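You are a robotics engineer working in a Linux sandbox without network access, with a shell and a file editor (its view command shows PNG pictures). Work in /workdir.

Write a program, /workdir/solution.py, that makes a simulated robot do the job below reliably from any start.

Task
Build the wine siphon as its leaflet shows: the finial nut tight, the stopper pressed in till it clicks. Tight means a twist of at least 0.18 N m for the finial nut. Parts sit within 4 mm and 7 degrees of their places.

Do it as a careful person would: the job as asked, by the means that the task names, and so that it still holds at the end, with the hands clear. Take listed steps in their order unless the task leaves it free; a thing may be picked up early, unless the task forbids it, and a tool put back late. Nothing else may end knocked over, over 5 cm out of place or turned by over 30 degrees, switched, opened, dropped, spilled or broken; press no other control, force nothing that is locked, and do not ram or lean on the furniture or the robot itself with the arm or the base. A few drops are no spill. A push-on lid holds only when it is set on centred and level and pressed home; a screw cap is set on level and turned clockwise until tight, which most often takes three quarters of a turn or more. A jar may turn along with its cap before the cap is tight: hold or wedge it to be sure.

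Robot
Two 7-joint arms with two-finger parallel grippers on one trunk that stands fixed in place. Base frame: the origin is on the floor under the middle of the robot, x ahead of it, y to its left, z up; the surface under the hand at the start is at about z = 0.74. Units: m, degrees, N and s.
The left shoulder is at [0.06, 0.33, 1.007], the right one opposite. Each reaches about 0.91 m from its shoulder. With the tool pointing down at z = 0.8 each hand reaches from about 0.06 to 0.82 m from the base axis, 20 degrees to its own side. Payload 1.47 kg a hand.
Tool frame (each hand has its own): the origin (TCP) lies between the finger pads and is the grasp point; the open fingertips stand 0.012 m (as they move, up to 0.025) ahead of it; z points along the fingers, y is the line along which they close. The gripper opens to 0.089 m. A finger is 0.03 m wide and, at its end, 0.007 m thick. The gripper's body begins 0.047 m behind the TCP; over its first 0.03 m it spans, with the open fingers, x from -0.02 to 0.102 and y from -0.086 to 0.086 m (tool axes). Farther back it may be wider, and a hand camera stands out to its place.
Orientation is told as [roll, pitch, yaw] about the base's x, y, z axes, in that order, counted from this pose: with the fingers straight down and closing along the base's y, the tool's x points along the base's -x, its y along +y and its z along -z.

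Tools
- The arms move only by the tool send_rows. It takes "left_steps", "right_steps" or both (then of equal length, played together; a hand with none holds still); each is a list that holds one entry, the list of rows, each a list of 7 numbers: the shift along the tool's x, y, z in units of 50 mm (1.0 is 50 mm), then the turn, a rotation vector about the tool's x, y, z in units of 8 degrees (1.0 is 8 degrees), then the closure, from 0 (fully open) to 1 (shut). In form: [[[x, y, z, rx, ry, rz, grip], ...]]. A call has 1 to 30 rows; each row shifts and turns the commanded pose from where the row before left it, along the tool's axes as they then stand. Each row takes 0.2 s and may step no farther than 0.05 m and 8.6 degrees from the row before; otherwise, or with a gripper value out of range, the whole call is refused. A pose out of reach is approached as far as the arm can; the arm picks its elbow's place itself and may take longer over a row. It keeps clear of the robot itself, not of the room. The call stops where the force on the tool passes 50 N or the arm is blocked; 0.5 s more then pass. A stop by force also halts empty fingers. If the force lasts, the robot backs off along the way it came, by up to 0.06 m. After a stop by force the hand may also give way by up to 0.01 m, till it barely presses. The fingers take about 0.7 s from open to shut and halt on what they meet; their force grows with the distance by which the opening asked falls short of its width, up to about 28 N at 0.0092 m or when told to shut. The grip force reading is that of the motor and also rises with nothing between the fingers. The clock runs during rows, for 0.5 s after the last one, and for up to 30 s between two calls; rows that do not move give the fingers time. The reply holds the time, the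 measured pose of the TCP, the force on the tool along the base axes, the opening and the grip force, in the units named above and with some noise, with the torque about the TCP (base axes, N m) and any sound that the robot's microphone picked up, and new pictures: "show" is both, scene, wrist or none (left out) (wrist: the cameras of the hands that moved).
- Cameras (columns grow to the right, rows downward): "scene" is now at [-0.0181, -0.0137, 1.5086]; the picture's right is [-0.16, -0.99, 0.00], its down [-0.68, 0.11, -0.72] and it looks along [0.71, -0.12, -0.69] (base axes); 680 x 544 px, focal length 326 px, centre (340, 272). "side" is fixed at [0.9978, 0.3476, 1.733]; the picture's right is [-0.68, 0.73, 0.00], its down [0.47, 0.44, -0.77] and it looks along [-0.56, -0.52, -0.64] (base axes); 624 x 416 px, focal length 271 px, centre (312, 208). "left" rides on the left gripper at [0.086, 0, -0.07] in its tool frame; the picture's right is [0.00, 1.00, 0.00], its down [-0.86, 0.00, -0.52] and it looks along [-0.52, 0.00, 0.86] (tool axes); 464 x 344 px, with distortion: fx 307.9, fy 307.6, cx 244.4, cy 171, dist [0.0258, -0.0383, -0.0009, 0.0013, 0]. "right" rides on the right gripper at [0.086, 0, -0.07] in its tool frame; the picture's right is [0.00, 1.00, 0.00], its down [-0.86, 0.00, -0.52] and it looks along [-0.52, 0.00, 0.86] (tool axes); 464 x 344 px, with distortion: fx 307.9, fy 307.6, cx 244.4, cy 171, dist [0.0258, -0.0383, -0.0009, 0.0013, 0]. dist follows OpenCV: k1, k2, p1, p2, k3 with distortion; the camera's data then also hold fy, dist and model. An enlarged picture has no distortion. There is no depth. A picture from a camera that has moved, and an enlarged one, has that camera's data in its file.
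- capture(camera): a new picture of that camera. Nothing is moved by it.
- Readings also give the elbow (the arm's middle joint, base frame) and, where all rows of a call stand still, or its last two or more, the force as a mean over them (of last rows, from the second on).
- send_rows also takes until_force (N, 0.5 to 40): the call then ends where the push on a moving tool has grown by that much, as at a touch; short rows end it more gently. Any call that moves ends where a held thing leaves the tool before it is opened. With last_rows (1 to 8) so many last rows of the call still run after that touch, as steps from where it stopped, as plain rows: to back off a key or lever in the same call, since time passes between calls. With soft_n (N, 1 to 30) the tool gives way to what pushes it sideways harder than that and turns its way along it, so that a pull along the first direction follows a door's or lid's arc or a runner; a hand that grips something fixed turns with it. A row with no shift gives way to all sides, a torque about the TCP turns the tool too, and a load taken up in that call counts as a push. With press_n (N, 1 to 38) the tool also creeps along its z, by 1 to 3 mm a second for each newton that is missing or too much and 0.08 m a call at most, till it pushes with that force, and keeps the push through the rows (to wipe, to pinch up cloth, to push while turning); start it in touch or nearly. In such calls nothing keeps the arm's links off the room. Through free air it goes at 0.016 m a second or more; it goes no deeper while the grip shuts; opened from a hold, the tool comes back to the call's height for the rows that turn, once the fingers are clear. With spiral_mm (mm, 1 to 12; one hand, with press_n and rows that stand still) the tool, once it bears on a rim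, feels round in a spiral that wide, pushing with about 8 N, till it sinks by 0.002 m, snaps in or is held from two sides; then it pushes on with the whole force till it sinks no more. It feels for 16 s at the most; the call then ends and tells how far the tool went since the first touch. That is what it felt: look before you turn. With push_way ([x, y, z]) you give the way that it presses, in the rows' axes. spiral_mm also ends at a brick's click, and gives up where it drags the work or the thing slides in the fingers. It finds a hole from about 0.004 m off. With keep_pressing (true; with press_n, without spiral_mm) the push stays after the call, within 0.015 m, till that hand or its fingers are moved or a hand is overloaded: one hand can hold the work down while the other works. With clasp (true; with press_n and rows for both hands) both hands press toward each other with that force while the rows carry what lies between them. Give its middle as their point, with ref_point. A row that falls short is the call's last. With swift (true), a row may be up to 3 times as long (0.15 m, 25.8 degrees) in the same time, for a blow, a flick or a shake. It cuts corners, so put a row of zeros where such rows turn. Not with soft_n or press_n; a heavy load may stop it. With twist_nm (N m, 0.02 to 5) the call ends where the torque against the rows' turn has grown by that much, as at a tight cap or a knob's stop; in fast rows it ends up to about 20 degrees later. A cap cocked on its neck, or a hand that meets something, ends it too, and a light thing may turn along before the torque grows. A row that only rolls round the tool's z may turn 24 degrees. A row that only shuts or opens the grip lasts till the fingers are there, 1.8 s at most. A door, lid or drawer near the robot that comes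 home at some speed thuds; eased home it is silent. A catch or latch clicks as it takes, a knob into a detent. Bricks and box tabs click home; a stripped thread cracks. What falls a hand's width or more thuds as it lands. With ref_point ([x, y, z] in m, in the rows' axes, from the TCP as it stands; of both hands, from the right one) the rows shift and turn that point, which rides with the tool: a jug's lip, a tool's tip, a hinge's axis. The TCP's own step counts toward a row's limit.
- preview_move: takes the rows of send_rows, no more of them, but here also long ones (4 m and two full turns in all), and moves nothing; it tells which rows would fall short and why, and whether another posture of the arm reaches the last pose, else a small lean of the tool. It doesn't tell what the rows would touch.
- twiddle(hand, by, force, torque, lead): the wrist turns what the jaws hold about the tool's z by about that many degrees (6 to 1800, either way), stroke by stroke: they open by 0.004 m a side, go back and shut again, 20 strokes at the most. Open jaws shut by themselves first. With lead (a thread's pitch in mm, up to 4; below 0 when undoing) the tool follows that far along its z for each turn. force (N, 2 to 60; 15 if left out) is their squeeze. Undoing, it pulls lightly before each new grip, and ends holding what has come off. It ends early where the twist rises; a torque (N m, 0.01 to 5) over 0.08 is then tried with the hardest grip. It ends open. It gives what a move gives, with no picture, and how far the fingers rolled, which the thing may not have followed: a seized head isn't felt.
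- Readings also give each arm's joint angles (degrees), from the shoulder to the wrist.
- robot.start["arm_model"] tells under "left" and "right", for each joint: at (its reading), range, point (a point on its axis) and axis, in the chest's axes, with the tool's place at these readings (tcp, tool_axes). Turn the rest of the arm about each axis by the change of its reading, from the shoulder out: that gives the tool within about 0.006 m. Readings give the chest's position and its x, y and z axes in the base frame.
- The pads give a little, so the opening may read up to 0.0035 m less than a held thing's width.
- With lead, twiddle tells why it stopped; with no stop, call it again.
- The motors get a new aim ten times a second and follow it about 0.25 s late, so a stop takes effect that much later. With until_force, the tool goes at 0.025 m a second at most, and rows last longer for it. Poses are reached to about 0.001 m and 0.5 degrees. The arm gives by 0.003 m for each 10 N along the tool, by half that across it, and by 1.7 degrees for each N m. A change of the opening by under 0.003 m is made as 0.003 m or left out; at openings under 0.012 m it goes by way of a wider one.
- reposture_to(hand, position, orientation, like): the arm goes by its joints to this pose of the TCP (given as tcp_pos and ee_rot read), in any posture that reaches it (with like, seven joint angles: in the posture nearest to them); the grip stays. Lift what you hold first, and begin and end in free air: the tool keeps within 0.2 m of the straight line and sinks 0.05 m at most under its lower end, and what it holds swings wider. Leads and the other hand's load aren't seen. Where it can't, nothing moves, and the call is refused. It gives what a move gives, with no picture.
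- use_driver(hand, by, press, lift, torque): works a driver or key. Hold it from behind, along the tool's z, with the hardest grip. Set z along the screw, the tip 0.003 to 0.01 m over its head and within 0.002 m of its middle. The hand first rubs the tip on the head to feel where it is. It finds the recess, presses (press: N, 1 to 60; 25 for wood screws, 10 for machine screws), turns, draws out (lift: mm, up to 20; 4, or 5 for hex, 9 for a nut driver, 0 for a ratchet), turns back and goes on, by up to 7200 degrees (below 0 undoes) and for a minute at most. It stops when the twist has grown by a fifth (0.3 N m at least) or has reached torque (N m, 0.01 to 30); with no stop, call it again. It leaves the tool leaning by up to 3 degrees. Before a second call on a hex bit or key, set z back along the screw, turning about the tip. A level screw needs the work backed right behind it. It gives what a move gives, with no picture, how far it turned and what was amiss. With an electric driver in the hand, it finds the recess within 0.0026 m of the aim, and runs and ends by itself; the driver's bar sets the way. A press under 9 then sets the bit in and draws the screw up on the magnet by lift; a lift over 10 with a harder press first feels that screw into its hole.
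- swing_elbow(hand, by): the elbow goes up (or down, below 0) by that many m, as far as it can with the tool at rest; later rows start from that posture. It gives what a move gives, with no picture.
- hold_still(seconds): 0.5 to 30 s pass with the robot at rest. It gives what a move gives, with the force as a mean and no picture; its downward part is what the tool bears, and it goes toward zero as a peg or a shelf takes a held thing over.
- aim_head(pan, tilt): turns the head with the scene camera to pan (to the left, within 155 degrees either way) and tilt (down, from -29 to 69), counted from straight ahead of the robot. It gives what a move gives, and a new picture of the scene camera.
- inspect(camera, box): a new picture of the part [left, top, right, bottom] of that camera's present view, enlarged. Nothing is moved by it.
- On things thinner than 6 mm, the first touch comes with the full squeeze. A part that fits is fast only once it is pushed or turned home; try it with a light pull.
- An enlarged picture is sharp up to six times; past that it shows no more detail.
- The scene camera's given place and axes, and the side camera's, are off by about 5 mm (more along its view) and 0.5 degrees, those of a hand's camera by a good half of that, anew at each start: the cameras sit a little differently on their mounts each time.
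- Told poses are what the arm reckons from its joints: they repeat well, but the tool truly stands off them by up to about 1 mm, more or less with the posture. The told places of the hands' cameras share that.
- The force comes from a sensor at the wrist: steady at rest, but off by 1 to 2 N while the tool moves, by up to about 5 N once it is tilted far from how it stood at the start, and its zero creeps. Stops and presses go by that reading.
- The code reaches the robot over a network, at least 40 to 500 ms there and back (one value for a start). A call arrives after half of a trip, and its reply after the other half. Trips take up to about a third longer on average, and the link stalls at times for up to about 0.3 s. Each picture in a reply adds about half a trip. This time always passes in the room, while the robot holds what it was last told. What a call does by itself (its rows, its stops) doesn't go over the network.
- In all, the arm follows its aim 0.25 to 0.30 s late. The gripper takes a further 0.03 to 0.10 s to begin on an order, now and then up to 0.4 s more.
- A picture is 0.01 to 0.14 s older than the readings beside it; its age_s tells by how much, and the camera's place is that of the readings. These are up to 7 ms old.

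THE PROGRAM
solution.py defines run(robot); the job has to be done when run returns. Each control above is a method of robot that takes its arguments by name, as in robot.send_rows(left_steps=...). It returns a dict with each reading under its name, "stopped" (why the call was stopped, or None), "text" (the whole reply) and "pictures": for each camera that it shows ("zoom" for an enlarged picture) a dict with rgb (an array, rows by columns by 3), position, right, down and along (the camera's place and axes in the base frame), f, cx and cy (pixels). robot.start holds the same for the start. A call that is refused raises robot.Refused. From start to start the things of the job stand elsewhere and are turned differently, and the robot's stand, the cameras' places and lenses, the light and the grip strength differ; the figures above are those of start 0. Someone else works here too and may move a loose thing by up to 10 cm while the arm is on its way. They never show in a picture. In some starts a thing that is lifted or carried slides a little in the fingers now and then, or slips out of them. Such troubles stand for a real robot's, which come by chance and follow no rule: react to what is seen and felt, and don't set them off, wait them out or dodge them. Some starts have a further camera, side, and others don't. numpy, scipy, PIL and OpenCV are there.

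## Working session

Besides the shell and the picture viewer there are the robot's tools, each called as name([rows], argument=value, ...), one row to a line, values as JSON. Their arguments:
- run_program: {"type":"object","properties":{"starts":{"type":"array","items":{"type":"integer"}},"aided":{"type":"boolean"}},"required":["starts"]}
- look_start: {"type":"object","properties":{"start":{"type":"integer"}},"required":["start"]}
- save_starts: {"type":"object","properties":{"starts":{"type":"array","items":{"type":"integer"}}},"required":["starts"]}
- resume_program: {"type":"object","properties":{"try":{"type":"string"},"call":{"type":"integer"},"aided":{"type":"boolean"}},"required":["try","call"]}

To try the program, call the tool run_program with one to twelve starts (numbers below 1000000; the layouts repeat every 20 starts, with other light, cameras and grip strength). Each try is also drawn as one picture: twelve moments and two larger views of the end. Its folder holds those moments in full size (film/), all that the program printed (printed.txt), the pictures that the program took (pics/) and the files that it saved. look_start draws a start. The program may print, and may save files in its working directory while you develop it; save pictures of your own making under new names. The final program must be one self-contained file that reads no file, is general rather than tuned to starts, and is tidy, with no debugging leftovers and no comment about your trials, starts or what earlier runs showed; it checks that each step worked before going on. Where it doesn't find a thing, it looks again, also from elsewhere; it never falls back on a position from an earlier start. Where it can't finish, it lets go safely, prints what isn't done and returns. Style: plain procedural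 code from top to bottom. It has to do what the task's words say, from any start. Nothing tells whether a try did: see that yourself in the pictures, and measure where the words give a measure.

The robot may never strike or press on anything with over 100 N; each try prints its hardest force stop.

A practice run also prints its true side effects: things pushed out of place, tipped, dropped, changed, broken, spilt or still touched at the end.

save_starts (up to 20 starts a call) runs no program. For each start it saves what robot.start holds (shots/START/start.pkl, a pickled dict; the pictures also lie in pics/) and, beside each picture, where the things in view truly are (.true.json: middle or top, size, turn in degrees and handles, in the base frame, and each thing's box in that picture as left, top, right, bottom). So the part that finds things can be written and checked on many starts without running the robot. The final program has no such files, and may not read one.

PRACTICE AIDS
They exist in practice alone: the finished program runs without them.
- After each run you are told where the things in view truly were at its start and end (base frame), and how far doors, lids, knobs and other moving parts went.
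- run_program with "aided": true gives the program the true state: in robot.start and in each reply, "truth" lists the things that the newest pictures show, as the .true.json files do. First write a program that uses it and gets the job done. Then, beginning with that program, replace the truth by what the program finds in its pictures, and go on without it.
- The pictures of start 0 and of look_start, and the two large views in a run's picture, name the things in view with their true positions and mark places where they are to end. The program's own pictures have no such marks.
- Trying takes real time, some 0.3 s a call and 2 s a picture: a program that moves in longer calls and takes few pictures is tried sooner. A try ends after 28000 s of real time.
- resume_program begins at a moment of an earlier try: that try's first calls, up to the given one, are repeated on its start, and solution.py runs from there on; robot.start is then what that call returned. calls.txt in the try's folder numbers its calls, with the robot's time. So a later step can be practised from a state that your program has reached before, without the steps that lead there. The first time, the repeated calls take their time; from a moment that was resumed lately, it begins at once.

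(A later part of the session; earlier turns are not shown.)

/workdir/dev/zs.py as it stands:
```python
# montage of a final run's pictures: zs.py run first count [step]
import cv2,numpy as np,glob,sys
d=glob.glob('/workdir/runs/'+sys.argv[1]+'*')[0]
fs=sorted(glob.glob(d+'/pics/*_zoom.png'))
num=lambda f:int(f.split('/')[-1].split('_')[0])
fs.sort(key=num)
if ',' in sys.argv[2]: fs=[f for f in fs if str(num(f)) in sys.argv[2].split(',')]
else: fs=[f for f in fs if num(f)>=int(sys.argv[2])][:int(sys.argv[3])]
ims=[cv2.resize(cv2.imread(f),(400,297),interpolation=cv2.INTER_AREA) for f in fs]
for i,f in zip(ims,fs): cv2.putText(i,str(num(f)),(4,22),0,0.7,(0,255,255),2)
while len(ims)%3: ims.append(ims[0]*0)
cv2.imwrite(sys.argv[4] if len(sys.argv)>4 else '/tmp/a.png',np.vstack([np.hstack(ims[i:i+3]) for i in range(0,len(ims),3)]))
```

run_program(starts=[7340,7341,7343,7347,7348,7349,7350,7351,7353,7355,7357,7359], aided=false)

```text
start 7340: the program ran to its end; ended at 783 s after 294 calls; force stops 0; side effects: none; picture: runs/042_start7340/film.png
truly, at the start (base frame, m): copper drip dish middle [0.495, -0.07, 0.747], turned -24.0 degrees; stoneware tasting cup middle [0.498, 0.073, 0.764], turned 38.0 degrees; square iron post middle [0.633, 0.108, 0.813], turned -96.0 degrees; ring arm middle [0.644, -0.285, 0.746], turned 11.0 degrees; iron vine leaf middle [0.508, -0.331, 0.746], turned 18.0 degrees; cork ring middle [0.671, -0.467, 0.749], turned -94.0 degrees; siphon flask middle [0.65, 0.282, 0.823], turned 84.0 degrees; ice tube middle [0.642, 0.202, 0.786], turned 84.0 degrees; finial nut middle [0.503, -0.183, 0.753], turned -90.0 degrees; tube stopper middle [0.637, 0.156, 0.757], turned 84.0 degrees; parts holder middle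 [0.642, 0.2, 0.768], turned -96.0 degrees; tap leaflet middle [0.811, 0.13, 0.873], turned 90.0 degrees; siphon foot middle [0.63, -0.09, 0.768], turned -90.0 degrees
truly, at the end (base frame, m): copper drip dish middle [0.63, -0.05, 0.763], turned -24.0 degrees; stoneware tasting cup middle [0.628, -0.049, 0.784], turned 38.0 degrees; square iron post middle [0.63, -0.139, 0.824], turned -90.0 degrees; ring arm middle [0.63, -0.083, 0.863], turned -90.0 degrees; iron vine leaf middle [0.63, -0.164, 0.876], turned -91.0 degrees; cork ring middle [0.63, -0.05, 0.87], turned -94.0 degrees; siphon flask middle [0.631, -0.051, 0.906], turned 30.0 degrees; ice tube middle [0.63, -0.05, 0.954], turned 45.0 degrees; finial nut middle [0.63, -0.138, 0.899], turned -105.0 degrees; tube stopper middle [0.63, -0.049, 0.998], turned 14.0 degrees
The siphon is built.

start 7341: the program ran to its end; ended at 799 s after 303 calls; force stops 0; side effects: none; picture: runs/042_start7341/film.png
truly, at the start (base frame, m): copper drip dish middle [0.387, 0.002, 0.747], turned 103.0 degrees; stoneware tasting cup middle [0.384, 0.266, 0.764], turned -7.0 degrees; square iron post middle [0.555, 0.157, 0.813], turned -88.0 degrees; ring arm middle [0.578, -0.22, 0.746], turned -100.0 degrees; iron vine leaf middle [0.422, -0.166, 0.746], turned -92.0 degrees; cork ring middle [0.436, -0.497, 0.749], turned 156.0 degrees; siphon flask middle [0.55, 0.332, 0.823], turned 92.0 degrees; ice tube middle [0.552, 0.252, 0.786], turned 92.0 degrees; finial nut middle [0.629, -0.352, 0.753], turned 172.0 degrees; tube stopper middle [0.554, 0.205, 0.757], turned 92.0 degrees; siphon foot middle [0.53, 0.01, 0.768], turned -90.0 degrees; parts holder middle [0.553,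 0.249, 0.768], turned -88.0 degrees; siphon leaflet middle [0.781, -0.24, 0.873], turned -88.0 degrees
truly, at the end (base frame, m): copper drip dish middle [0.531, 0.05, 0.763], turned 103.0 degrees; stoneware tasting cup middle [0.53, 0.051, 0.784], turned -8.0 degrees; square iron post middle [0.53, -0.039, 0.824], turned -90.0 degrees; ring arm middle [0.53, 0.017, 0.863], turned -91.0 degrees; iron vine leaf middle [0.53, -0.064, 0.876], turned -90.0 degrees; cork ring middle [0.53, 0.05, 0.87], turned 155.0 degrees; siphon flask middle [0.531, 0.05, 0.906], turned 86.0 degrees; ice tube middle [0.53, 0.05, 0.954], turned 75.0 degrees; finial nut middle [0.53, -0.038, 0.899], turned -136.0 degrees; tube stopper middle [0.53, 0.05, 0.998], turned -93.0 degrees; basket pin middle [0.585, -0.52, 0.769], turned 90.0 degrees; parts holder middle [0.553, 0.249, 0.768], turned -88.0 degrees; basket pin middle [0.585, -0.57, 0.769], turned 90.0 degrees; pin block middle [0.585, -0.545, 0.751], turned 90.0 degrees
The siphon is built.

start 7343: the program ran to its end; ended at 840 s after 309 calls; force stops 0; side effects: none; picture: runs/042_start7343/film.png
truly, at the start (base frame, m): copper drip dish middle [0.381, 0.071, 0.747], turned 30.0 degrees; stoneware tasting cup middle [0.402, -0.162, 0.764], turned 94.0 degrees; square iron post middle [0.519, 0.073, 0.813], turned -84.0 degrees; ring arm middle [0.548, -0.387, 0.746], turned -73.0 degrees; iron vine leaf middle [0.543, -0.555, 0.746], turned 26.0 degrees; cork ring middle [0.407, -0.534, 0.749], turned -161.0 degrees; siphon flask middle [0.501, 0.247, 0.823], turned 96.0 degrees; ice tube middle [0.509, 0.167, 0.786], turned 96.0 degrees; finial nut middle [0.421, -0.268, 0.753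], turned -107.0 degrees; tube stopper middle [0.514, 0.12, 0.757], turned 96.0 degrees; parts holder middle [0.509, 0.165, 0.768], turned -84.0 degrees; tap leaflet middle [0.711, 0.08, 0.873], turned 90.0 degrees; siphon foot middle [0.53, -0.14, 0.768], turned -90.0 degrees; siphon leaflet middle [0.74, -0.391, 0.873], turned -90.0 degrees
truly, at the end (base frame, m): copper drip dish middle [0.53, -0.1, 0.763], turned 29.0 degrees; stoneware tasting cup middle [0.529, -0.099, 0.784], turned 93.0 degrees; square iron post middle [0.53, -0.189, 0.824], turned -90.0 degrees; ring arm middle [0.53, -0.133, 0.863], turned -90.0 degrees; iron vine leaf middle [0.529, -0.214, 0.876], turned -91.0 degrees; cork ring middle [0.531, -0.1, 0.87], turned -117.0 degrees; siphon flask middle [0.531, -0.101, 0.906], turned 61.0 degrees; ice tube middle [0.53, -0.101, 0.954], turned 90.0 degrees; finial nut middle [0.53, -0.188, 0.899], turned -110.0 degrees; tube stopper middle [0.53, -0.101, 0.998], turned 105.0 degrees; parts holder middle [0.509, 0.165, 0.768], turned -84.0 degrees
The siphon is built.

start 7347: the program ran to its end; ended at 849 s after 355 calls; force stops 0; side effects: none; picture: runs/042_start7347/film.png
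truly, at the start (base frame, m): copper drip dish middle [0.364, 0.183, 0.747], turned 178.0 degrees; stoneware tasting cup middle [0.373, 0.431, 0.764], turned -46.0 degrees; square iron post middle [0.488, 0.257, 0.813], turned -85.0 degrees; ring arm middle [0.478, -0.161, 0.746], turned -114.0 degrees; iron vine leaf middle [0.368, -0.336, 0.746], turned 34.0 degrees; cork ring middle [0.336, -0.033, 0.749], turned -18.0 degrees; siphon flask middle [0.472, 0.431, 0.823], turned 95.0 degrees; ice tube middle [0.479, 0.351, 0.786], turned 95.0 degrees; finial nut middle [0.369, -0.219, 0.753], turned 63.0 degrees; tube stopper middle [0.484, 0.304, 0.757], turned 95.0 degrees; siphon leaflet middle [0.681, -0.188, 0.873], turned -89.0 degrees; siphon foot middle [0.48, 0.06, 0.768], turned -90.0 degrees; parts holder middle [0.479, 0.349, 0.768], turned -85.0 degrees; tap leaflet middle [0.661, 0.28, 0.873], turned 90.0 degrees
truly, at the end (base frame, m): copper drip dish middle [0.48, 0.1, 0.763], turned 178.0 degrees; stoneware tasting cup middle [0.479, 0.099, 0.784], turned -50.0 degrees; square iron post middle [0.48, 0.011, 0.824], turned -90.0 degrees; ring arm middle [0.48, 0.066, 0.863], turned -91.0 degrees; iron vine leaf middle [0.48, -0.014, 0.876], turned -90.0 degrees; cork ring middle [0.48, 0.1, 0.87], turned -33.0 degrees; siphon flask middle [0.481, 0.099, 0.906], turned 81.0 degrees; ice tube middle [0.48, 0.099, 0.954], turned 90.0 degrees; finial nut middle [0.48, 0.012, 0.899], turned 85.0 degrees; tube stopper middle [0.48, 0.1, 0.998], turned 90.0 degrees; parts holder middle [0.479, 0.349, 0.768], turned -85.0 degrees; basket pin middle [0.535, -0.47, 0.769], turned 90.0 degrees; basket pin middle [0.535, -0.52, 0.769], turned 90.0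 degrees; pin block middle [0.535, -0.495, 0.751], turned 90.0 degrees; spindle wing nut middle [0.535, -0.62, 0.752], turned 90.0 degrees; tap leaflet middle [0.661, 0.28, 0.873], turned 90.0 degrees
Trying again, as the right hand was stopped: stopped in row 12 (right hand): the held thing left the tool; the commanded pose is now the measured one.
Trying again, as the left hand falls short of [ 4.8000e-01  1.1000e-02  9.1100e-01  8.9886e+01 -1.1000e-01].
The siphon is built.

start 7348: the program ran to its end; ended at 767 s after 292 calls; force stops 0; side effects: none; picture: runs/042_start7348/film.png
truly, at the start (base frame, m): copper drip dish middle [0.475, 0.184, 0.747], turned 78.0 degrees; stoneware tasting cup middle [0.461, 0.001, 0.764], turned -71.0 degrees; square iron post middle [0.596, 0.074, 0.813], turned -93.0 degrees; ring arm middle [0.549, -0.323, 0.746], turned -70.0 degrees; iron vine leaf middle [0.452, -0.559, 0.746], turned 106.0 degrees; cork ring middle [0.428, -0.43, 0.749], turned -114.0 degrees; siphon flask middle [0.605, 0.249, 0.823], turned 87.0 degrees; ice tube middle [0.601, 0.169, 0.786], turned 87.0 degrees; finial nut middle [0.427, -0.293, 0.753], turned -79.0 degrees; tube stopper middle [0.599, 0.122, 0.757], turned 87.0 degrees; siphon foot middle [0.58, -0.09, 0.768], turned -90.0 degrees; parts holder middle [0.601, 0.166, 0.768], turned -93.0 degrees
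truly, at the end (base frame, m): copper drip dish middle [0.58, -0.05, 0.763], turned 77.0 degrees; stoneware tasting cup middle [0.58, -0.049, 0.784], turned -73.0 degrees; square iron post middle [0.58, -0.139, 0.824], turned -90.0 degrees; ring arm middle [0.581, -0.083, 0.863], turned -91.0 degrees; iron vine leaf middle [0.58, -0.164, 0.876], turned -91.0 degrees; cork ring middle [0.581, -0.05, 0.87], turned -98.0 degrees; siphon flask middle [0.581, -0.051, 0.906], turned 42.0 degrees; ice tube middle [0.582, -0.051, 0.954], turned 44.0 degrees; finial nut middle [0.58, -0.138, 0.899], turned -90.0 degrees; tube stopper middle [0.582, -0.05, 0.998], turned 91.0 degrees
The siphon is built.

start 7349: the program ran to its end; ended at 944 s after 328 calls; force stops 0; side effects: none; picture: runs/042_start7349/film.png
truly, at the start (base frame, m): copper drip dish middle [0.521, 0.071, 0.747], turned 114.0 degrees; stoneware tasting cup middle [0.495, -0.028, 0.764], turned -160.0 degrees; square iron post middle [0.618, 0.18, 0.813], turned -68.0 degrees; ring arm middle [0.614, -0.316, 0.746], turned -82.0 degrees; iron vine leaf middle [0.493, -0.118, 0.746], turned 39.0 degrees; cork ring middle [0.496, -0.416, 0.749], turned -141.0 degrees; siphon flask middle [0.554, 0.343, 0.823], turned 112.0 degrees; ice tube middle [0.583, 0.269, 0.786], turned 112.0 degrees; finial nut middle [0.636, -0.196, 0.753], turned -15.0 degrees; tube stopper middle [0.6, 0.225, 0.757], turned 112.0 degrees; parts holder middle [0.584, 0.266, 0.768], turned -68.0 degrees; siphon foot middle [0.63, -0.04, 0.768], turned -90.0 degrees; tap leaflet middle [0.811, 0.18, 0.873], turned 90.0 degrees
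truly, at the end (base frame, m): copper drip dish middle [0.631, 0.0, 0.763], turned 113.0 degrees; stoneware tasting cup middle [0.631, 0.0, 0.784], turned -161.0 degrees; square iron post middle [0.63, -0.089, 0.824], turned -90.0 degrees; ring arm middle [0.63, -0.033, 0.863], turned -90.0 degrees; iron vine leaf middle [0.63, -0.114, 0.876], turned -90.0 degrees; cork ring middle [0.63, 0.0, 0.87], turned -111.0 degrees; siphon flask middle [0.63, -0.001, 0.906], turned 75.0 degrees; ice tube middle [0.63, 0.001, 0.954], turned 60.0 degrees; finial nut middle [0.63, -0.088, 0.899], turned 15.0 degrees; tube stopper middle [0.629, 0.001, 0.998], turned 135.0 degrees; parts holder middle [0.584, 0.266, 0.768], turned -68.0 degrees
Trying again, as the nut is not where it should be.
The siphon is built.

start 7350: the program ran to its end; ended at 834 s after 325 calls; force stops 0; side effects: none; picture: runs/042_start7350/film.png
truly, at the start (base frame, m): copper drip dish middle [0.366, -0.031, 0.747], turned 85.0 degrees; stoneware tasting cup middle [0.378, 0.297, 0.764], turned 28.0 degrees; square iron post middle [0.464, 0.073, 0.813], turned -96.0 degrees; ring arm middle [0.437, -0.318, 0.746], turned 36.0 degrees; iron vine leaf middle [0.35, -0.158, 0.746], turned -102.0 degrees; cork ring middle [0.435, -0.472, 0.749], turned 77.0 degrees; siphon flask middle [0.483, 0.247, 0.823], turned 84.0 degrees; ice tube middle [0.474, 0.168, 0.786], turned 84.0 degrees; finial nut middle [0.512, -0.47, 0.753], turned -151.0 degrees; tube stopper middle [0.469, 0.121, 0.757], turned 84.0 degrees; siphon leaflet middle [0.679, -0.341, 0.873], turned -89.0 degrees; parts holder middle [0.474, 0.165, 0.768], turned -96.0 degrees; siphon foot middle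 [0.48, -0.09, 0.768], turned -90.0 degrees; tap leaflet middle [0.661, 0.13, 0.873], turned 90.0 degrees; basket pin middle [0.535, -0.62, 0.769], turned 90.0 degrees
truly, at the end (base frame, m): copper drip dish middle [0.48, -0.05, 0.763], turned 85.0 degrees; stoneware tasting cup middle [0.479, -0.051, 0.784], turned 28.0 degrees; square iron post middle [0.48, -0.139, 0.824], turned -90.0 degrees; ring arm middle [0.481, -0.084, 0.863], turned -91.0 degrees; iron vine leaf middle [0.48, -0.164, 0.876], turned -91.0 degrees; cork ring middle [0.481, -0.05, 0.87], turned 75.0 degrees; siphon flask middle [0.481, -0.051, 0.906], turned 75.0 degrees; ice tube middle [0.479, -0.05, 0.954], turned 76.0 degrees; finial nut middle [0.48, -0.138, 0.899], turned -84.0 degrees; tube stopper middle [0.479, -0.05, 0.998], turned 60.0 degrees; basket pin middle [0.535, -0.62, 0.769], turned 90.0 degrees; parts holder middle [0.474, 0.165, 0.768], turned -96.0 degrees; siphon leaflet middle [0.679, -0.341, 0.873], turned -89.0 degrees; basket pin middle [0.535, -0.67, 0.769], turned 90.0 degrees; pin block middle [0.535, -0.645, 0.751], turned 90.0 degrees
The siphon is built.

start 7351: the program ran to its end; ended at 802 s after 295 calls; force stops 0; side effects: none; picture: runs/042_start7351/film.png
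truly, at the start (base frame, m): copper drip dish middle [0.437, 0.116, 0.747], turned -175.0 degrees; stoneware tasting cup middle [0.372, 0.204, 0.764], turned -111.0 degrees; square iron post middle [0.546, 0.07, 0.813], turned -88.0 degrees; ring arm middle [0.436, -0.296, 0.746], turned -97.0 degrees; iron vine leaf middle [0.373, -0.012, 0.746], turned 175.0 degrees; cork ring middle [0.48, -0.503, 0.749], turned -129.0 degrees; siphon flask middle [0.54, 0.245, 0.823], turned 92.0 degrees; ice tube middle [0.543, 0.165, 0.786], turned 92.0 degrees; finial nut middle [0.43, -0.158, 0.753], turned 67.0 degrees; tube stopper middle [0.544, 0.118, 0.757], turned 92.0 degrees; siphon foot middle [0.53, -0.09, 0.768], turned -90.0 degrees; parts holder middle [0.543, 0.162, 0.768], turned -88.0 degrees; tap leaflet middle [0.711, 0.13, 0.873], turned 90.0 degrees; siphon leaflet middle [0.794, -0.337, 0.873], turned -88.0 degrees
truly, at the end (base frame, m): copper drip dish middle [0.531, -0.05, 0.763], turned -176.0 degrees; stoneware tasting cup middle [0.529, -0.051, 0.784], turned -110.0 degrees; square iron post middle [0.53, -0.139, 0.824], turned -90.0 degrees; ring arm middle [0.53, -0.084, 0.863], turned -90.0 degrees; iron vine leaf middle [0.529, -0.164, 0.876], turned -90.0 degrees; cork ring middle [0.529, -0.05, 0.87], turned -84.0 degrees; siphon flask middle [0.529, -0.051, 0.906], turned 90.0 degrees; ice tube middle [0.53, -0.051, 0.954], turned 60.0 degrees; finial nut middle [0.529, -0.138, 0.899], turned 105.0 degrees; tube stopper middle [0.53, -0.051, 0.998], turned 75.0 degrees; basket pin middle [0.585, -0.62, 0.769], turned 90.0 degrees; parts holder middle [0.543, 0.162, 0.768], turned -88.0 degrees
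The siphon is built.

start 7353: the program ran to its end; ended at 781 s after 313 calls; force stops 0; side effects: none; picture: runs/042_start7353/film.png
truly, at the start (base frame, m): copper drip dish middle [0.517, -0.016, 0.747], turned -135.0 degrees; stoneware tasting cup middle [0.497, 0.148, 0.764], turned -34.0 degrees; square iron post middle [0.653, 0.145, 0.813], turned -92.0 degrees; ring arm middle [0.673, -0.293, 0.746], turned -61.0 degrees; iron vine leaf middle [0.514, -0.2, 0.746], turned 18.0 degrees; cork ring middle [0.497, -0.337, 0.749], turned 166.0 degrees; siphon flask middle [0.658, 0.32, 0.823], turned 88.0 degrees; ice tube middle [0.656, 0.24, 0.786], turned 88.0 degrees; finial nut middle [0.601, -0.182, 0.753], turned -174.0 degrees; tube stopper middle [0.654, 0.193, 0.757], turned 88.0 degrees; parts holder middle [0.656, 0.238, 0.768], turned -92.0 degrees; siphon foot middle [0.63, -0.04, 0.768], turned -90.0 degrees; tap leaflet middle [0.811, 0.18, 0.873], turned 90.0 degrees
truly, at the end (base frame, m): copper drip dish middle [0.63, 0.0, 0.763], turned -136.0 degrees; stoneware tasting cup middle [0.63, 0.0, 0.784], turned -35.0 degrees; square iron post middle [0.63, -0.089, 0.824], turned -90.0 degrees; ring arm middle [0.63, -0.033, 0.863], turned -90.0 degrees; iron vine leaf middle [0.629, -0.114, 0.876], turned -90.0 degrees; cork ring middle [0.629, 0.001, 0.87], turned -107.0 degrees; siphon flask middle [0.629, 0.001, 0.906], turned 60.0 degrees; ice tube middle [0.628, 0.0, 0.954], turned 46.0 degrees; finial nut middle [0.63, -0.088, 0.899], turned -116.0 degrees; tube stopper middle [0.628, 0.0, 0.998], turned 106.0 degrees
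Trying again, as the right hand was stopped: stopped in row 14 (right hand): the held thing left the tool; the commanded pose is now the measured one.
The siphon is built.

start 7355: the program ran to its end; ended at 808 s after 325 calls; force stops 0; side effects: none; picture: runs/042_start7355/film.png
truly, at the start (base frame, m): copper drip dish middle [0.405, 0.075, 0.747], turned -122.0 degrees; stoneware tasting cup middle [0.383, 0.193, 0.764], turned -143.0 degrees; square iron post middle [0.483, 0.25, 0.813], turned -104.0 degrees; ring arm middle [0.539, -0.19, 0.746], turned 83.0 degrees; iron vine leaf middle [0.384, -0.239, 0.746], turned 172.0 degrees; cork ring middle [0.434, -0.413, 0.749], turned -177.0 degrees; siphon flask middle [0.525, 0.42, 0.823], turned 76.0 degrees; ice tube middle [0.506, 0.342, 0.786], turned 76.0 degrees; finial nut middle [0.438, -0.103, 0.753], turned -84.0 degrees; tube stopper middle [0.494, 0.297, 0.757], turned 76.0 degrees; parts holder middle [0.505, 0.34, 0.768], turned -104.0 degrees; tap leaflet middle [0.711, 0.28, 0.873], turned 90.0 degrees; siphon foot middle [0.53, 0.06, 0.768], turned -90.0 degrees; siphon leaflet middle [0.748, -0.188, 0.873], turned -78.0 degrees
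truly, at the end (base frame, m): copper drip dish middle [0.53, 0.1, 0.763], turned -122.0 degrees; stoneware tasting cup middle [0.53, 0.099, 0.784], turned -142.0 degrees; square iron post middle [0.53, 0.011, 0.824], turned -90.0 degrees; ring arm middle [0.531, 0.066, 0.863], turned -91.0 degrees; iron vine leaf middle [0.53, -0.014, 0.876], turned -91.0 degrees; cork ring middle [0.53, 0.1, 0.87], turned -148.0 degrees; siphon flask middle [0.529, 0.099, 0.906], turned 60.0 degrees; ice tube middle [0.529, 0.099, 0.954], turned 75.0 degrees; finial nut middle [0.53, 0.012, 0.899], turned -92.0 degrees; tube stopper middle [0.529, 0.1, 0.998], turned 60.0 degrees; parts holder middle [0.505, 0.34, 0.768], turned -104.0 degrees; basket pin middle [0.585, -0.47, 0.769], turned 90.0 degrees; basket pin middle [0.585, -0.52, 0.769], turned 90.0 degrees; pin block middle [0.585, -0.495, 0.751], turned 90.0 degrees; spindle wing nut middle [0.585, -0.62, 0.752], turned 90.0 degrees
Trying again, as the nut is not where it should be.
The siphon is built.

start 7357: the program ran to its end; ended at 1058 s after 408 calls; force stops 0; side effects: none; picture: runs/042_start7357/film.png
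truly, at the start (base frame, m): copper drip dish middle [0.407, 0.07, 0.747], turned 99.0 degrees; stoneware tasting cup middle [0.436, 0.168, 0.764], turned -171.0 degrees; square iron post middle [0.53, 0.117, 0.813], turned -104.0 degrees; ring arm middle [0.561, -0.294, 0.746], turned 54.0 degrees; iron vine leaf middle [0.447, -0.047, 0.746], turned -161.0 degrees; cork ring middle [0.457, -0.52, 0.749], turned -35.0 degrees; siphon flask middle [0.572, 0.287, 0.823], turned 76.0 degrees; ice tube middle [0.553, 0.209, 0.786], turned 76.0 degrees; finial nut middle [0.484, -0.168, 0.753], turned 179.0 degrees; tube stopper middle [0.542, 0.164, 0.757], turned 76.0 degrees; siphon foot middle [0.58, -0.09, 0.768], turned -90.0 degrees; parts holder middle [0.552, 0.207, 0.768], turned -104.0 degrees; tap leaflet middle [0.761, 0.13, 0.873], turned 90.0 degrees; siphon leaflet middle [0.785, -0.332, 0.873], turned -92.0 degrees
truly, at the end (base frame, m): copper drip dish middle [0.58, -0.051, 0.763], turned 99.0 degrees; stoneware tasting cup middle [0.58, -0.049, 0.784], turned -176.0 degrees; square iron post middle [0.58, -0.139, 0.824], turned -90.0 degrees; ring arm middle [0.58, -0.083, 0.863], turned -91.0 degrees; iron vine leaf middle [0.579, -0.164, 0.876], turned -90.0 degrees; cork ring middle [0.58, -0.05, 0.87], turned 2.0 degrees; siphon flask middle [0.579, -0.05, 0.906], turned 36.0 degrees; ice tube middle [0.58, -0.05, 0.954], turned 34.0 degrees; finial nut middle [0.58, -0.138, 0.899], turned -69.0 degrees; tube stopper middle [0.58, -0.049, 0.998], turned 15.0 degrees; parts holder middle [0.551, 0.208, 0.768], turned -103.0 degrees
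Trying again, as the cup is not where it should be.
Trying again, as the right hand was stopped: stopped in row 8 (right hand): the held thing left the tool; the commanded pose is now the measured one.
Trying again, as the left hand was stopped: stopped in row 7 (left hand): the held thing left the tool; the commanded pose is now the measured one.
Trying again, as the left hand was stopped: stopped in row 10 (left hand): the held thing left the tool; the commanded pose is now the measured one.
The siphon is built.

start 7359: the program ran to its end; ended at 1108 s after 368 calls; force stops 1, the hardest at 50 N; side effects: none; picture: runs/042_start7359/film.png
truly, at the start (base frame, m): copper drip dish middle [0.382, -0.051, 0.747], turned -32.0 degrees; stoneware tasting cup middle [0.405, 0.109, 0.764], turned 43.0 degrees; square iron post middle [0.505, 0.199, 0.813], turned -94.0 degrees; ring arm middle [0.47, -0.285, 0.746], turned 179.0 degrees; iron vine leaf middle [0.398, -0.165, 0.746], turned 106.0 degrees; cork ring middle [0.436, -0.456, 0.749], turned -21.0 degrees; siphon flask middle [0.518, 0.374, 0.823], turned 86.0 degrees; ice tube middle [0.512, 0.294, 0.786], turned 86.0 degrees; finial nut middle [0.587, -0.361, 0.753], turned 161.0 degrees; tube stopper middle [0.508, 0.247, 0.757], turned 86.0 degrees; parts holder middle [0.512, 0.291, 0.768], turned -94.0 degrees; siphon foot middle [0.53, 0.01, 0.768], turned -90.0 degrees; tap leaflet middle [0.711, 0.23, 0.873], turned 90.0 degrees; siphon leaflet middle [0.754, -0.229, 0.873], turned -97.0 degrees
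truly, at the end (base frame, m): copper drip dish middle [0.53, 0.05, 0.763], turned -32.0 degrees; stoneware tasting cup middle [0.529, 0.051, 0.784], turned 42.0 degrees; square iron post middle [0.53, -0.039, 0.824], turned -90.0 degrees; ring arm middle [0.53, 0.017, 0.86], turned -90.0 degrees; iron vine leaf middle [0.446, -0.045, 0.744], turned -95.0 degrees; cork ring middle [0.436, -0.456, 0.749], turned -21.0 degrees; siphon flask middle [0.518, 0.374, 0.823], turned 85.0 degrees; ice tube middle [0.512, 0.294, 0.786], turned 85.0 degrees; finial nut middle [0.364, -0.244, 0.757], turned -39.0 degrees; tube stopper middle [0.508, 0.247, 0.757], turned 85.0 degrees; parts holder middle [0.511, 0.292, 0.768], turned -95.0 degrees; basket pin middle [0.585, -0.57, 0.769], turned 90.0 degrees; pin block middle [0.585, -0.545, 0.751], turned 90.0 degrees
Trying again, as the right hand was stopped: stopped in row 4 (right hand): the held thing left the tool; the commanded pose is now the measured one.
Trying again, as the cup is not where it should be.
Trying again, as the right hand was stopped: stopped in row 16 (right hand): the held thing left the tool; the commanded pose is now the measured one.
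Trying again, as the fingers closed to 0 mm on the leaf.
Trying again, as the leaf is not where it should be.
Trying again, as the right hand was stopped: stopped in row 12 (right hand): the held thing left the tool; the commanded pose is now the measured one.
Trying again, as the fingers closed to 6 mm on the leaf.
Trying again, as the leaf is not where it should be.
Trying again, as the leaf is not where it should be.
Trying again, as the fingers closed to 6 mm on the leaf.
Trying again, as the leaf is not where it should be.
Trying again, as the leaf is not where it should be.
Trying again, as the leaf is not where it should be.
Giving up, as the leaf could not be set in its place.
Not done: leaf, nut, cork, flask, tube, stopper.
```

```bash
cd /workdir/dev; echo $(ls ../runs/042_start7359/pics | grep zoom.png | sed 's/_zoom.png//' | tr '\n' ' '); grep -nv -E "(send_rows|inspect|preview_move)$" ../runs/042_start7359/calls.txt | cut -c1-200; cat ../runs/042_start7359/printed.txt | wc -l; python3 zs.py 042_start7359 165 18 /tmp/a.png
```

```text
007 009 013 016 020 022 026 029 035 039 051 053 056 063 067 074 083 086 088 095 104 111 113 121 124 130 135 137 142 145 147 150 152 154 159 161 168 170 175 180 182 190 192 198 205 207 216 218 223 226 229 240 243 245 248 250 252 257 259 273 278 280 282 286 288 299 301 304 306 308 311 314 316 330 335 337 339 346 348 350 355 357 363 365 367 372 374 386 391 393 395 399 401 406 408 410 414 416
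44:44 134.6 s reposture_to
84:84 229.5 s reposture_to
167:167 438.4 s hold_still
179:179 464.3 s hold_still
15
```

View /tmp/a.png

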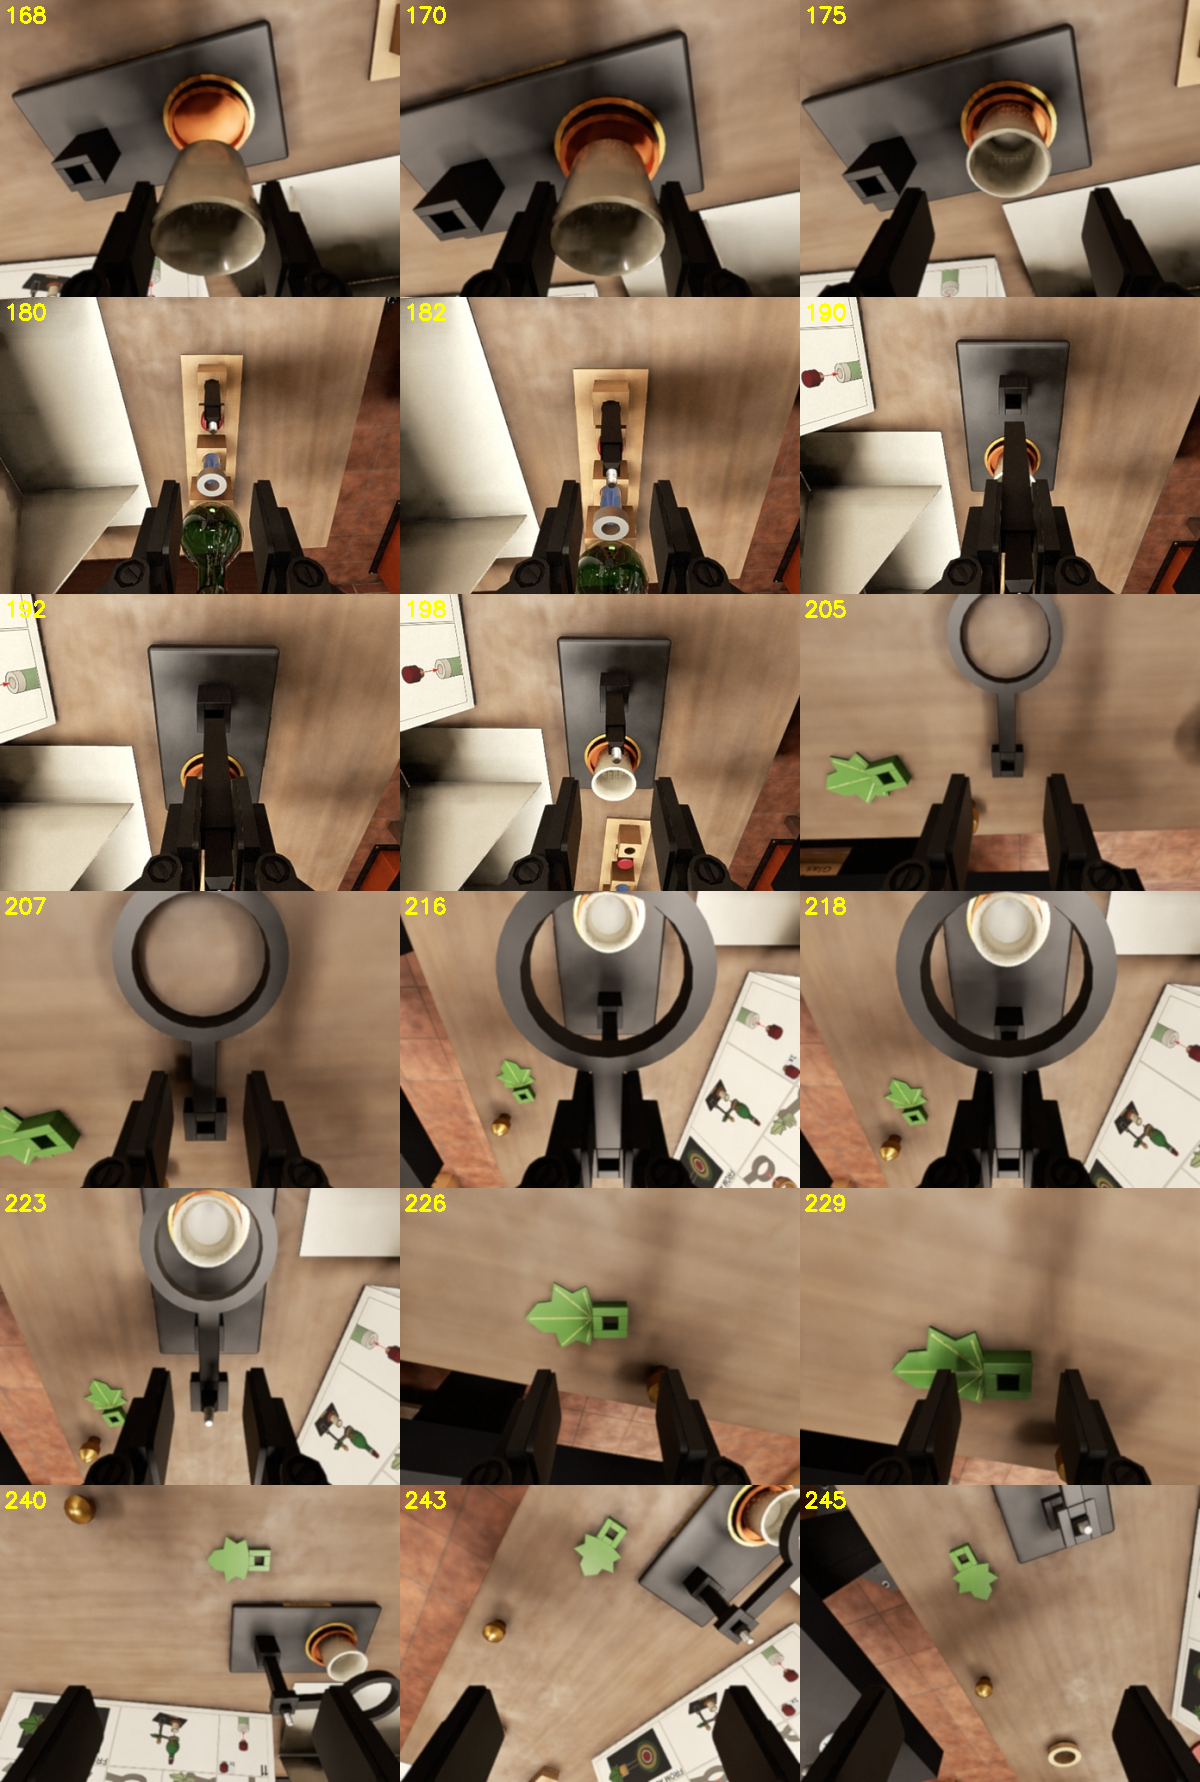

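```bash
cd /workdir/dev; python3 zs.py 042_start7359 257,259,273,278,288,299,301,314,316,330,348,374 0 /tmp/a.png
```

```text
(no output)
```

View /tmp/a.png

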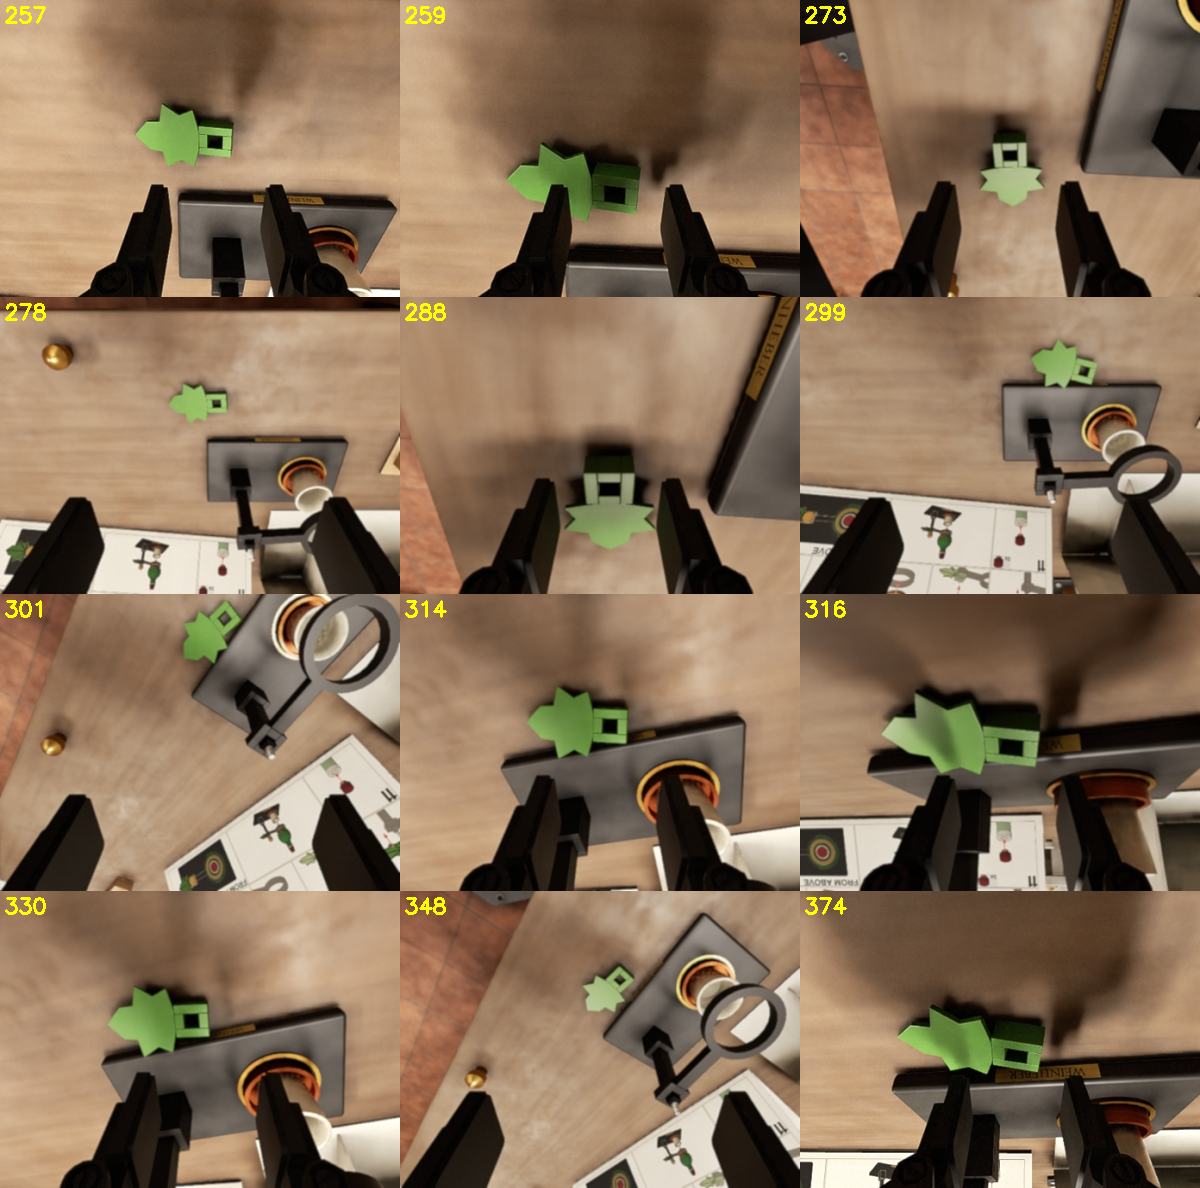

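```bash
cd /workdir/dev; cat t_fall.py; echo ------; cat samples.py | cut -c1-200; echo -----; cat fall.sh; echo -----; cat inject.py | cut -c1-220; echo ----; cat build.py ed.py; nproc
```

```text
exec(open('/workdir/dev/common.py').read())
from samples import samples
cv2.setNumThreads(1)
LOG=[]
def note(*a): LOG.append(a)
def test(run,name,looks,place=None,guess=None):
    fresh(); P,STATE['foreign'],STATE['free'],STATE['wood']=pickle.load(open(f'/workdir/runs/{run}/world2.pkl','rb'))
    views=[]
    for n in looks: v,p=load_look(f'/workdir/runs/{run}/v{n:03d}.pkl'); views.append(v)
    t=p['truth'][name]; t0=time.time()
    place=np.array(t['centre'][:2])+[0.03,-0.04] if place is None else np.array(place)
    found=find_fallen(name,views,[place],[P[name]]*(name in IN_HOLDER),0.75); e=(mid(name,PLACES[name])-t['centre'])*1000; tl=angle_between(PLACES[name][:3,2],[0,0,1])
    ok=np.linalg.norm(e)<3.5 and abs(tl-t['tilt'])<6
    print('ok ' if ok else 'BAD',run[-3:],name,'true tilt',t['tilt'],round(tl),'off',np.round((np.array(t['centre'][:2])-place)*1000),'err',e.round(1),round(time.time()-t0),'s',found,LOG[-1][2][0][0],LOG[-1][3],flush=True)
    os.makedirs('/tmp/fall',exist_ok=True)
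    if ok: pickle.dump(PLACES[name],open(f'/tmp/fall/{run[-3:]}_{name}.pkl','wb'))
    ims=[overlay(v,[(SHAPES[name],PLACES[name])]) for v in views[:4]]
    os.makedirs('/tmp/fall',exist_ok=True); sheet(ims,f'/tmp/fall/{run[-3:]}_{name}.png',3)
if __name__=='__main__':
    part,of=int(sys.argv[1]),int(sys.argv[2]); S=[s for s in samples() if s['centre'][2]>0.7 and (not sys.argv[3:] or s['name'] in sys.argv[3:] or s['run'][-3:]+s['name'] in sys.argv[3:])]
    for s in S[part::of]: test(s['run'],s['name'],range(s['last']-2,s['last']+1),s['place'])
------
import glob,re,json
def samples():
    out=[]
    for d in sorted(glob.glob('/workdir/runs/020_*')):
        for l in open(d+'/log.txt'):
            if 'SAMPLE' in l:
                a,b=l.split('SAMPLE')[1].split('|'); a=a.split(); c=json.loads(b[:b.index(']')+1]); t,y=map(float,b[b.index(']')+1:].split())
                out.append(dict(run=d.split('/')[-1],name=a[0],mode=a[1],learn=int(a[2]),last=int(a[3]),place=[float(a[4]),float(a[5])],centre=c,tilt=t,yaw=y))
    return out
-----
export OMP_NUM_THREADS=1 OPENBLAS_NUM_THREADS=1
python3 t_fall.py 0 2 "$@" > /tmp/f0.txt 2>&1 & python3 t_fall.py 1 2 "$@" > /tmp/f1.txt 2>&1; wait; cat /tmp/f0.txt /tmp/f1.txt | sort -k3,3 -k2,2
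-----


# ================================================================ emulated drops
_rng = np.random.default_rng(); _DROP = {}
_move = move
def move(hand, way, pace=0.03):
    arm = ARMS[hand]; name = arm['holds']
    if name and _DROP.get(name):
        mode = _DROP[name][0]; way = np.vstack([arm['stance'], np.atleast_2d(way)]); z0 = arm['origin'][0][2]
        if mode == 'lift':
            h = _rng.uniform(0.03, 0.075); way = np.array([raised(arm['stance'], max(0.002, z0 + h - arm['stance'][2]))])
        elif np.linalg.norm(way[-1, :2] - way[0, :2]) > 0.03:
            way = way[1:max(3, int(len(way) * _rng.uniform(0.2, 0.9)))]
        else:
            return _move(hand, way[1:], pace)
        _DROP[name].pop(0); _move(hand, way, pace)
        g = 1 - min(WIDEST, arm['grip'].width + 0.006) / WIDEST; j = _rng.normal(size=6) * [0.06, 0.06, 0, 0.25, 0.25, 0.25]; j[2] = -0.1
        j = np.clip(j, -0.5, 0.5)
        call('send_rows', **{hand + '_steps': [[[*j.tolist(), 1.0], [*j.tolist(), g], [*(-j * [1, 1, -1, 1, 1, 1]).tolist(), g], [*(-j * [1, 1, -1, 1, 1, 1]).tolist(), g]]]})
        adopt_measured(hand); _move(hand, raised(arm['stance'], 0.02)); set_grip(hand, 0)
        note('INJECT', name, mode, round(arm['stance'][2] - z0 - 0.04, 3))
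        raise Trouble('an emulated slip')
    return _move(hand, way, pace)
----
import glob,sys,re
src='\n\n'.join(open(f).read().strip('\n')+'\n' for f in sorted(glob.glob('/workdir/dev/src/*.py')))
if 'final' in sys.argv:
    src=re.sub(r"^ *(if [^\n]*: )?note\([^\n]*\n",'',src,flags=re.M)
else: src+=''.join(open(f'/workdir/dev/{f}.py').read() for f in ['hooks']+sys.argv[1:])
compile(src,'s','exec'); open('/workdir/solution.py','w').write(src); print(len(src.splitlines()),'lines')
def sub(f,*pairs):
    s=open('/workdir/dev/src/'+f).read()
    for a,b in pairs:
        assert s.count(a)==1,(f,a,s.count(a))
        s=s.replace(a,b)
    open('/workdir/dev/src/'+f,'w').write(s)
def block(f,start,end,new):
    s=open('/workdir/dev/src/'+f).read(); a=s.index(start); b=s.index(end,a) if end else len(s)
    open('/workdir/dev/src/'+f,'w').write(s[:a]+new+s[b:])
2
```

```bash
cd /workdir; cmp solution.py dev/keep/final_034.py && echo same; wc -l solution.py dev/src/*; ls dev dev/keep | head -150
```

```text
same
  1813 solution.py
    69 dev/src/00_head.py
   163 dev/src/10_shapes.py
   176 dev/src/20_vision.py
   405 dev/src/25_find.py
   110 dev/src/30_motion.py
   208 dev/src/40_plan.py
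   701 dev/src/50_steps.py
  3645 total
dev:
build.py
cal004.pkl
collect.py
common.py
ed.py
fall.sh
gather.py
hooks.py
inject.py
keep
lg.py
lib0.py
lib1.py
lint.py
m_finger.py
m_foot.py
m_foot2.py
m_more.py
m_parts.py
meas.py
mkworld.py
mont.py
pm.py
rect.py
replay.py
s_sheet.py
samples.py
sched.py
src
st.py
t1.py
t2.py
t3.py
t_515.py
t_axis.py
t_bare.py
t_bias.py
t_cal.py
t_cal2.py
t_cen.py
t_col.py
t_col2.py
t_det.py
t_end.py
t_fall.py
t_find2.py
t_fit.py
t_for.py
t_held.py
t_held2.py
t_plan.py
t_plan2.py
t_seg.py
t_stud.py
top.py
tr.py
vs.py
wm.py
x_jam.py
x_peek.py
zs.py

dev/keep:
final_022.py
final_025.py
final_031.py
final_034.py
src_016
src_018
src_019
src_020
src_021
src_023
src_024
src_025
src_026
src_030
src_033
```

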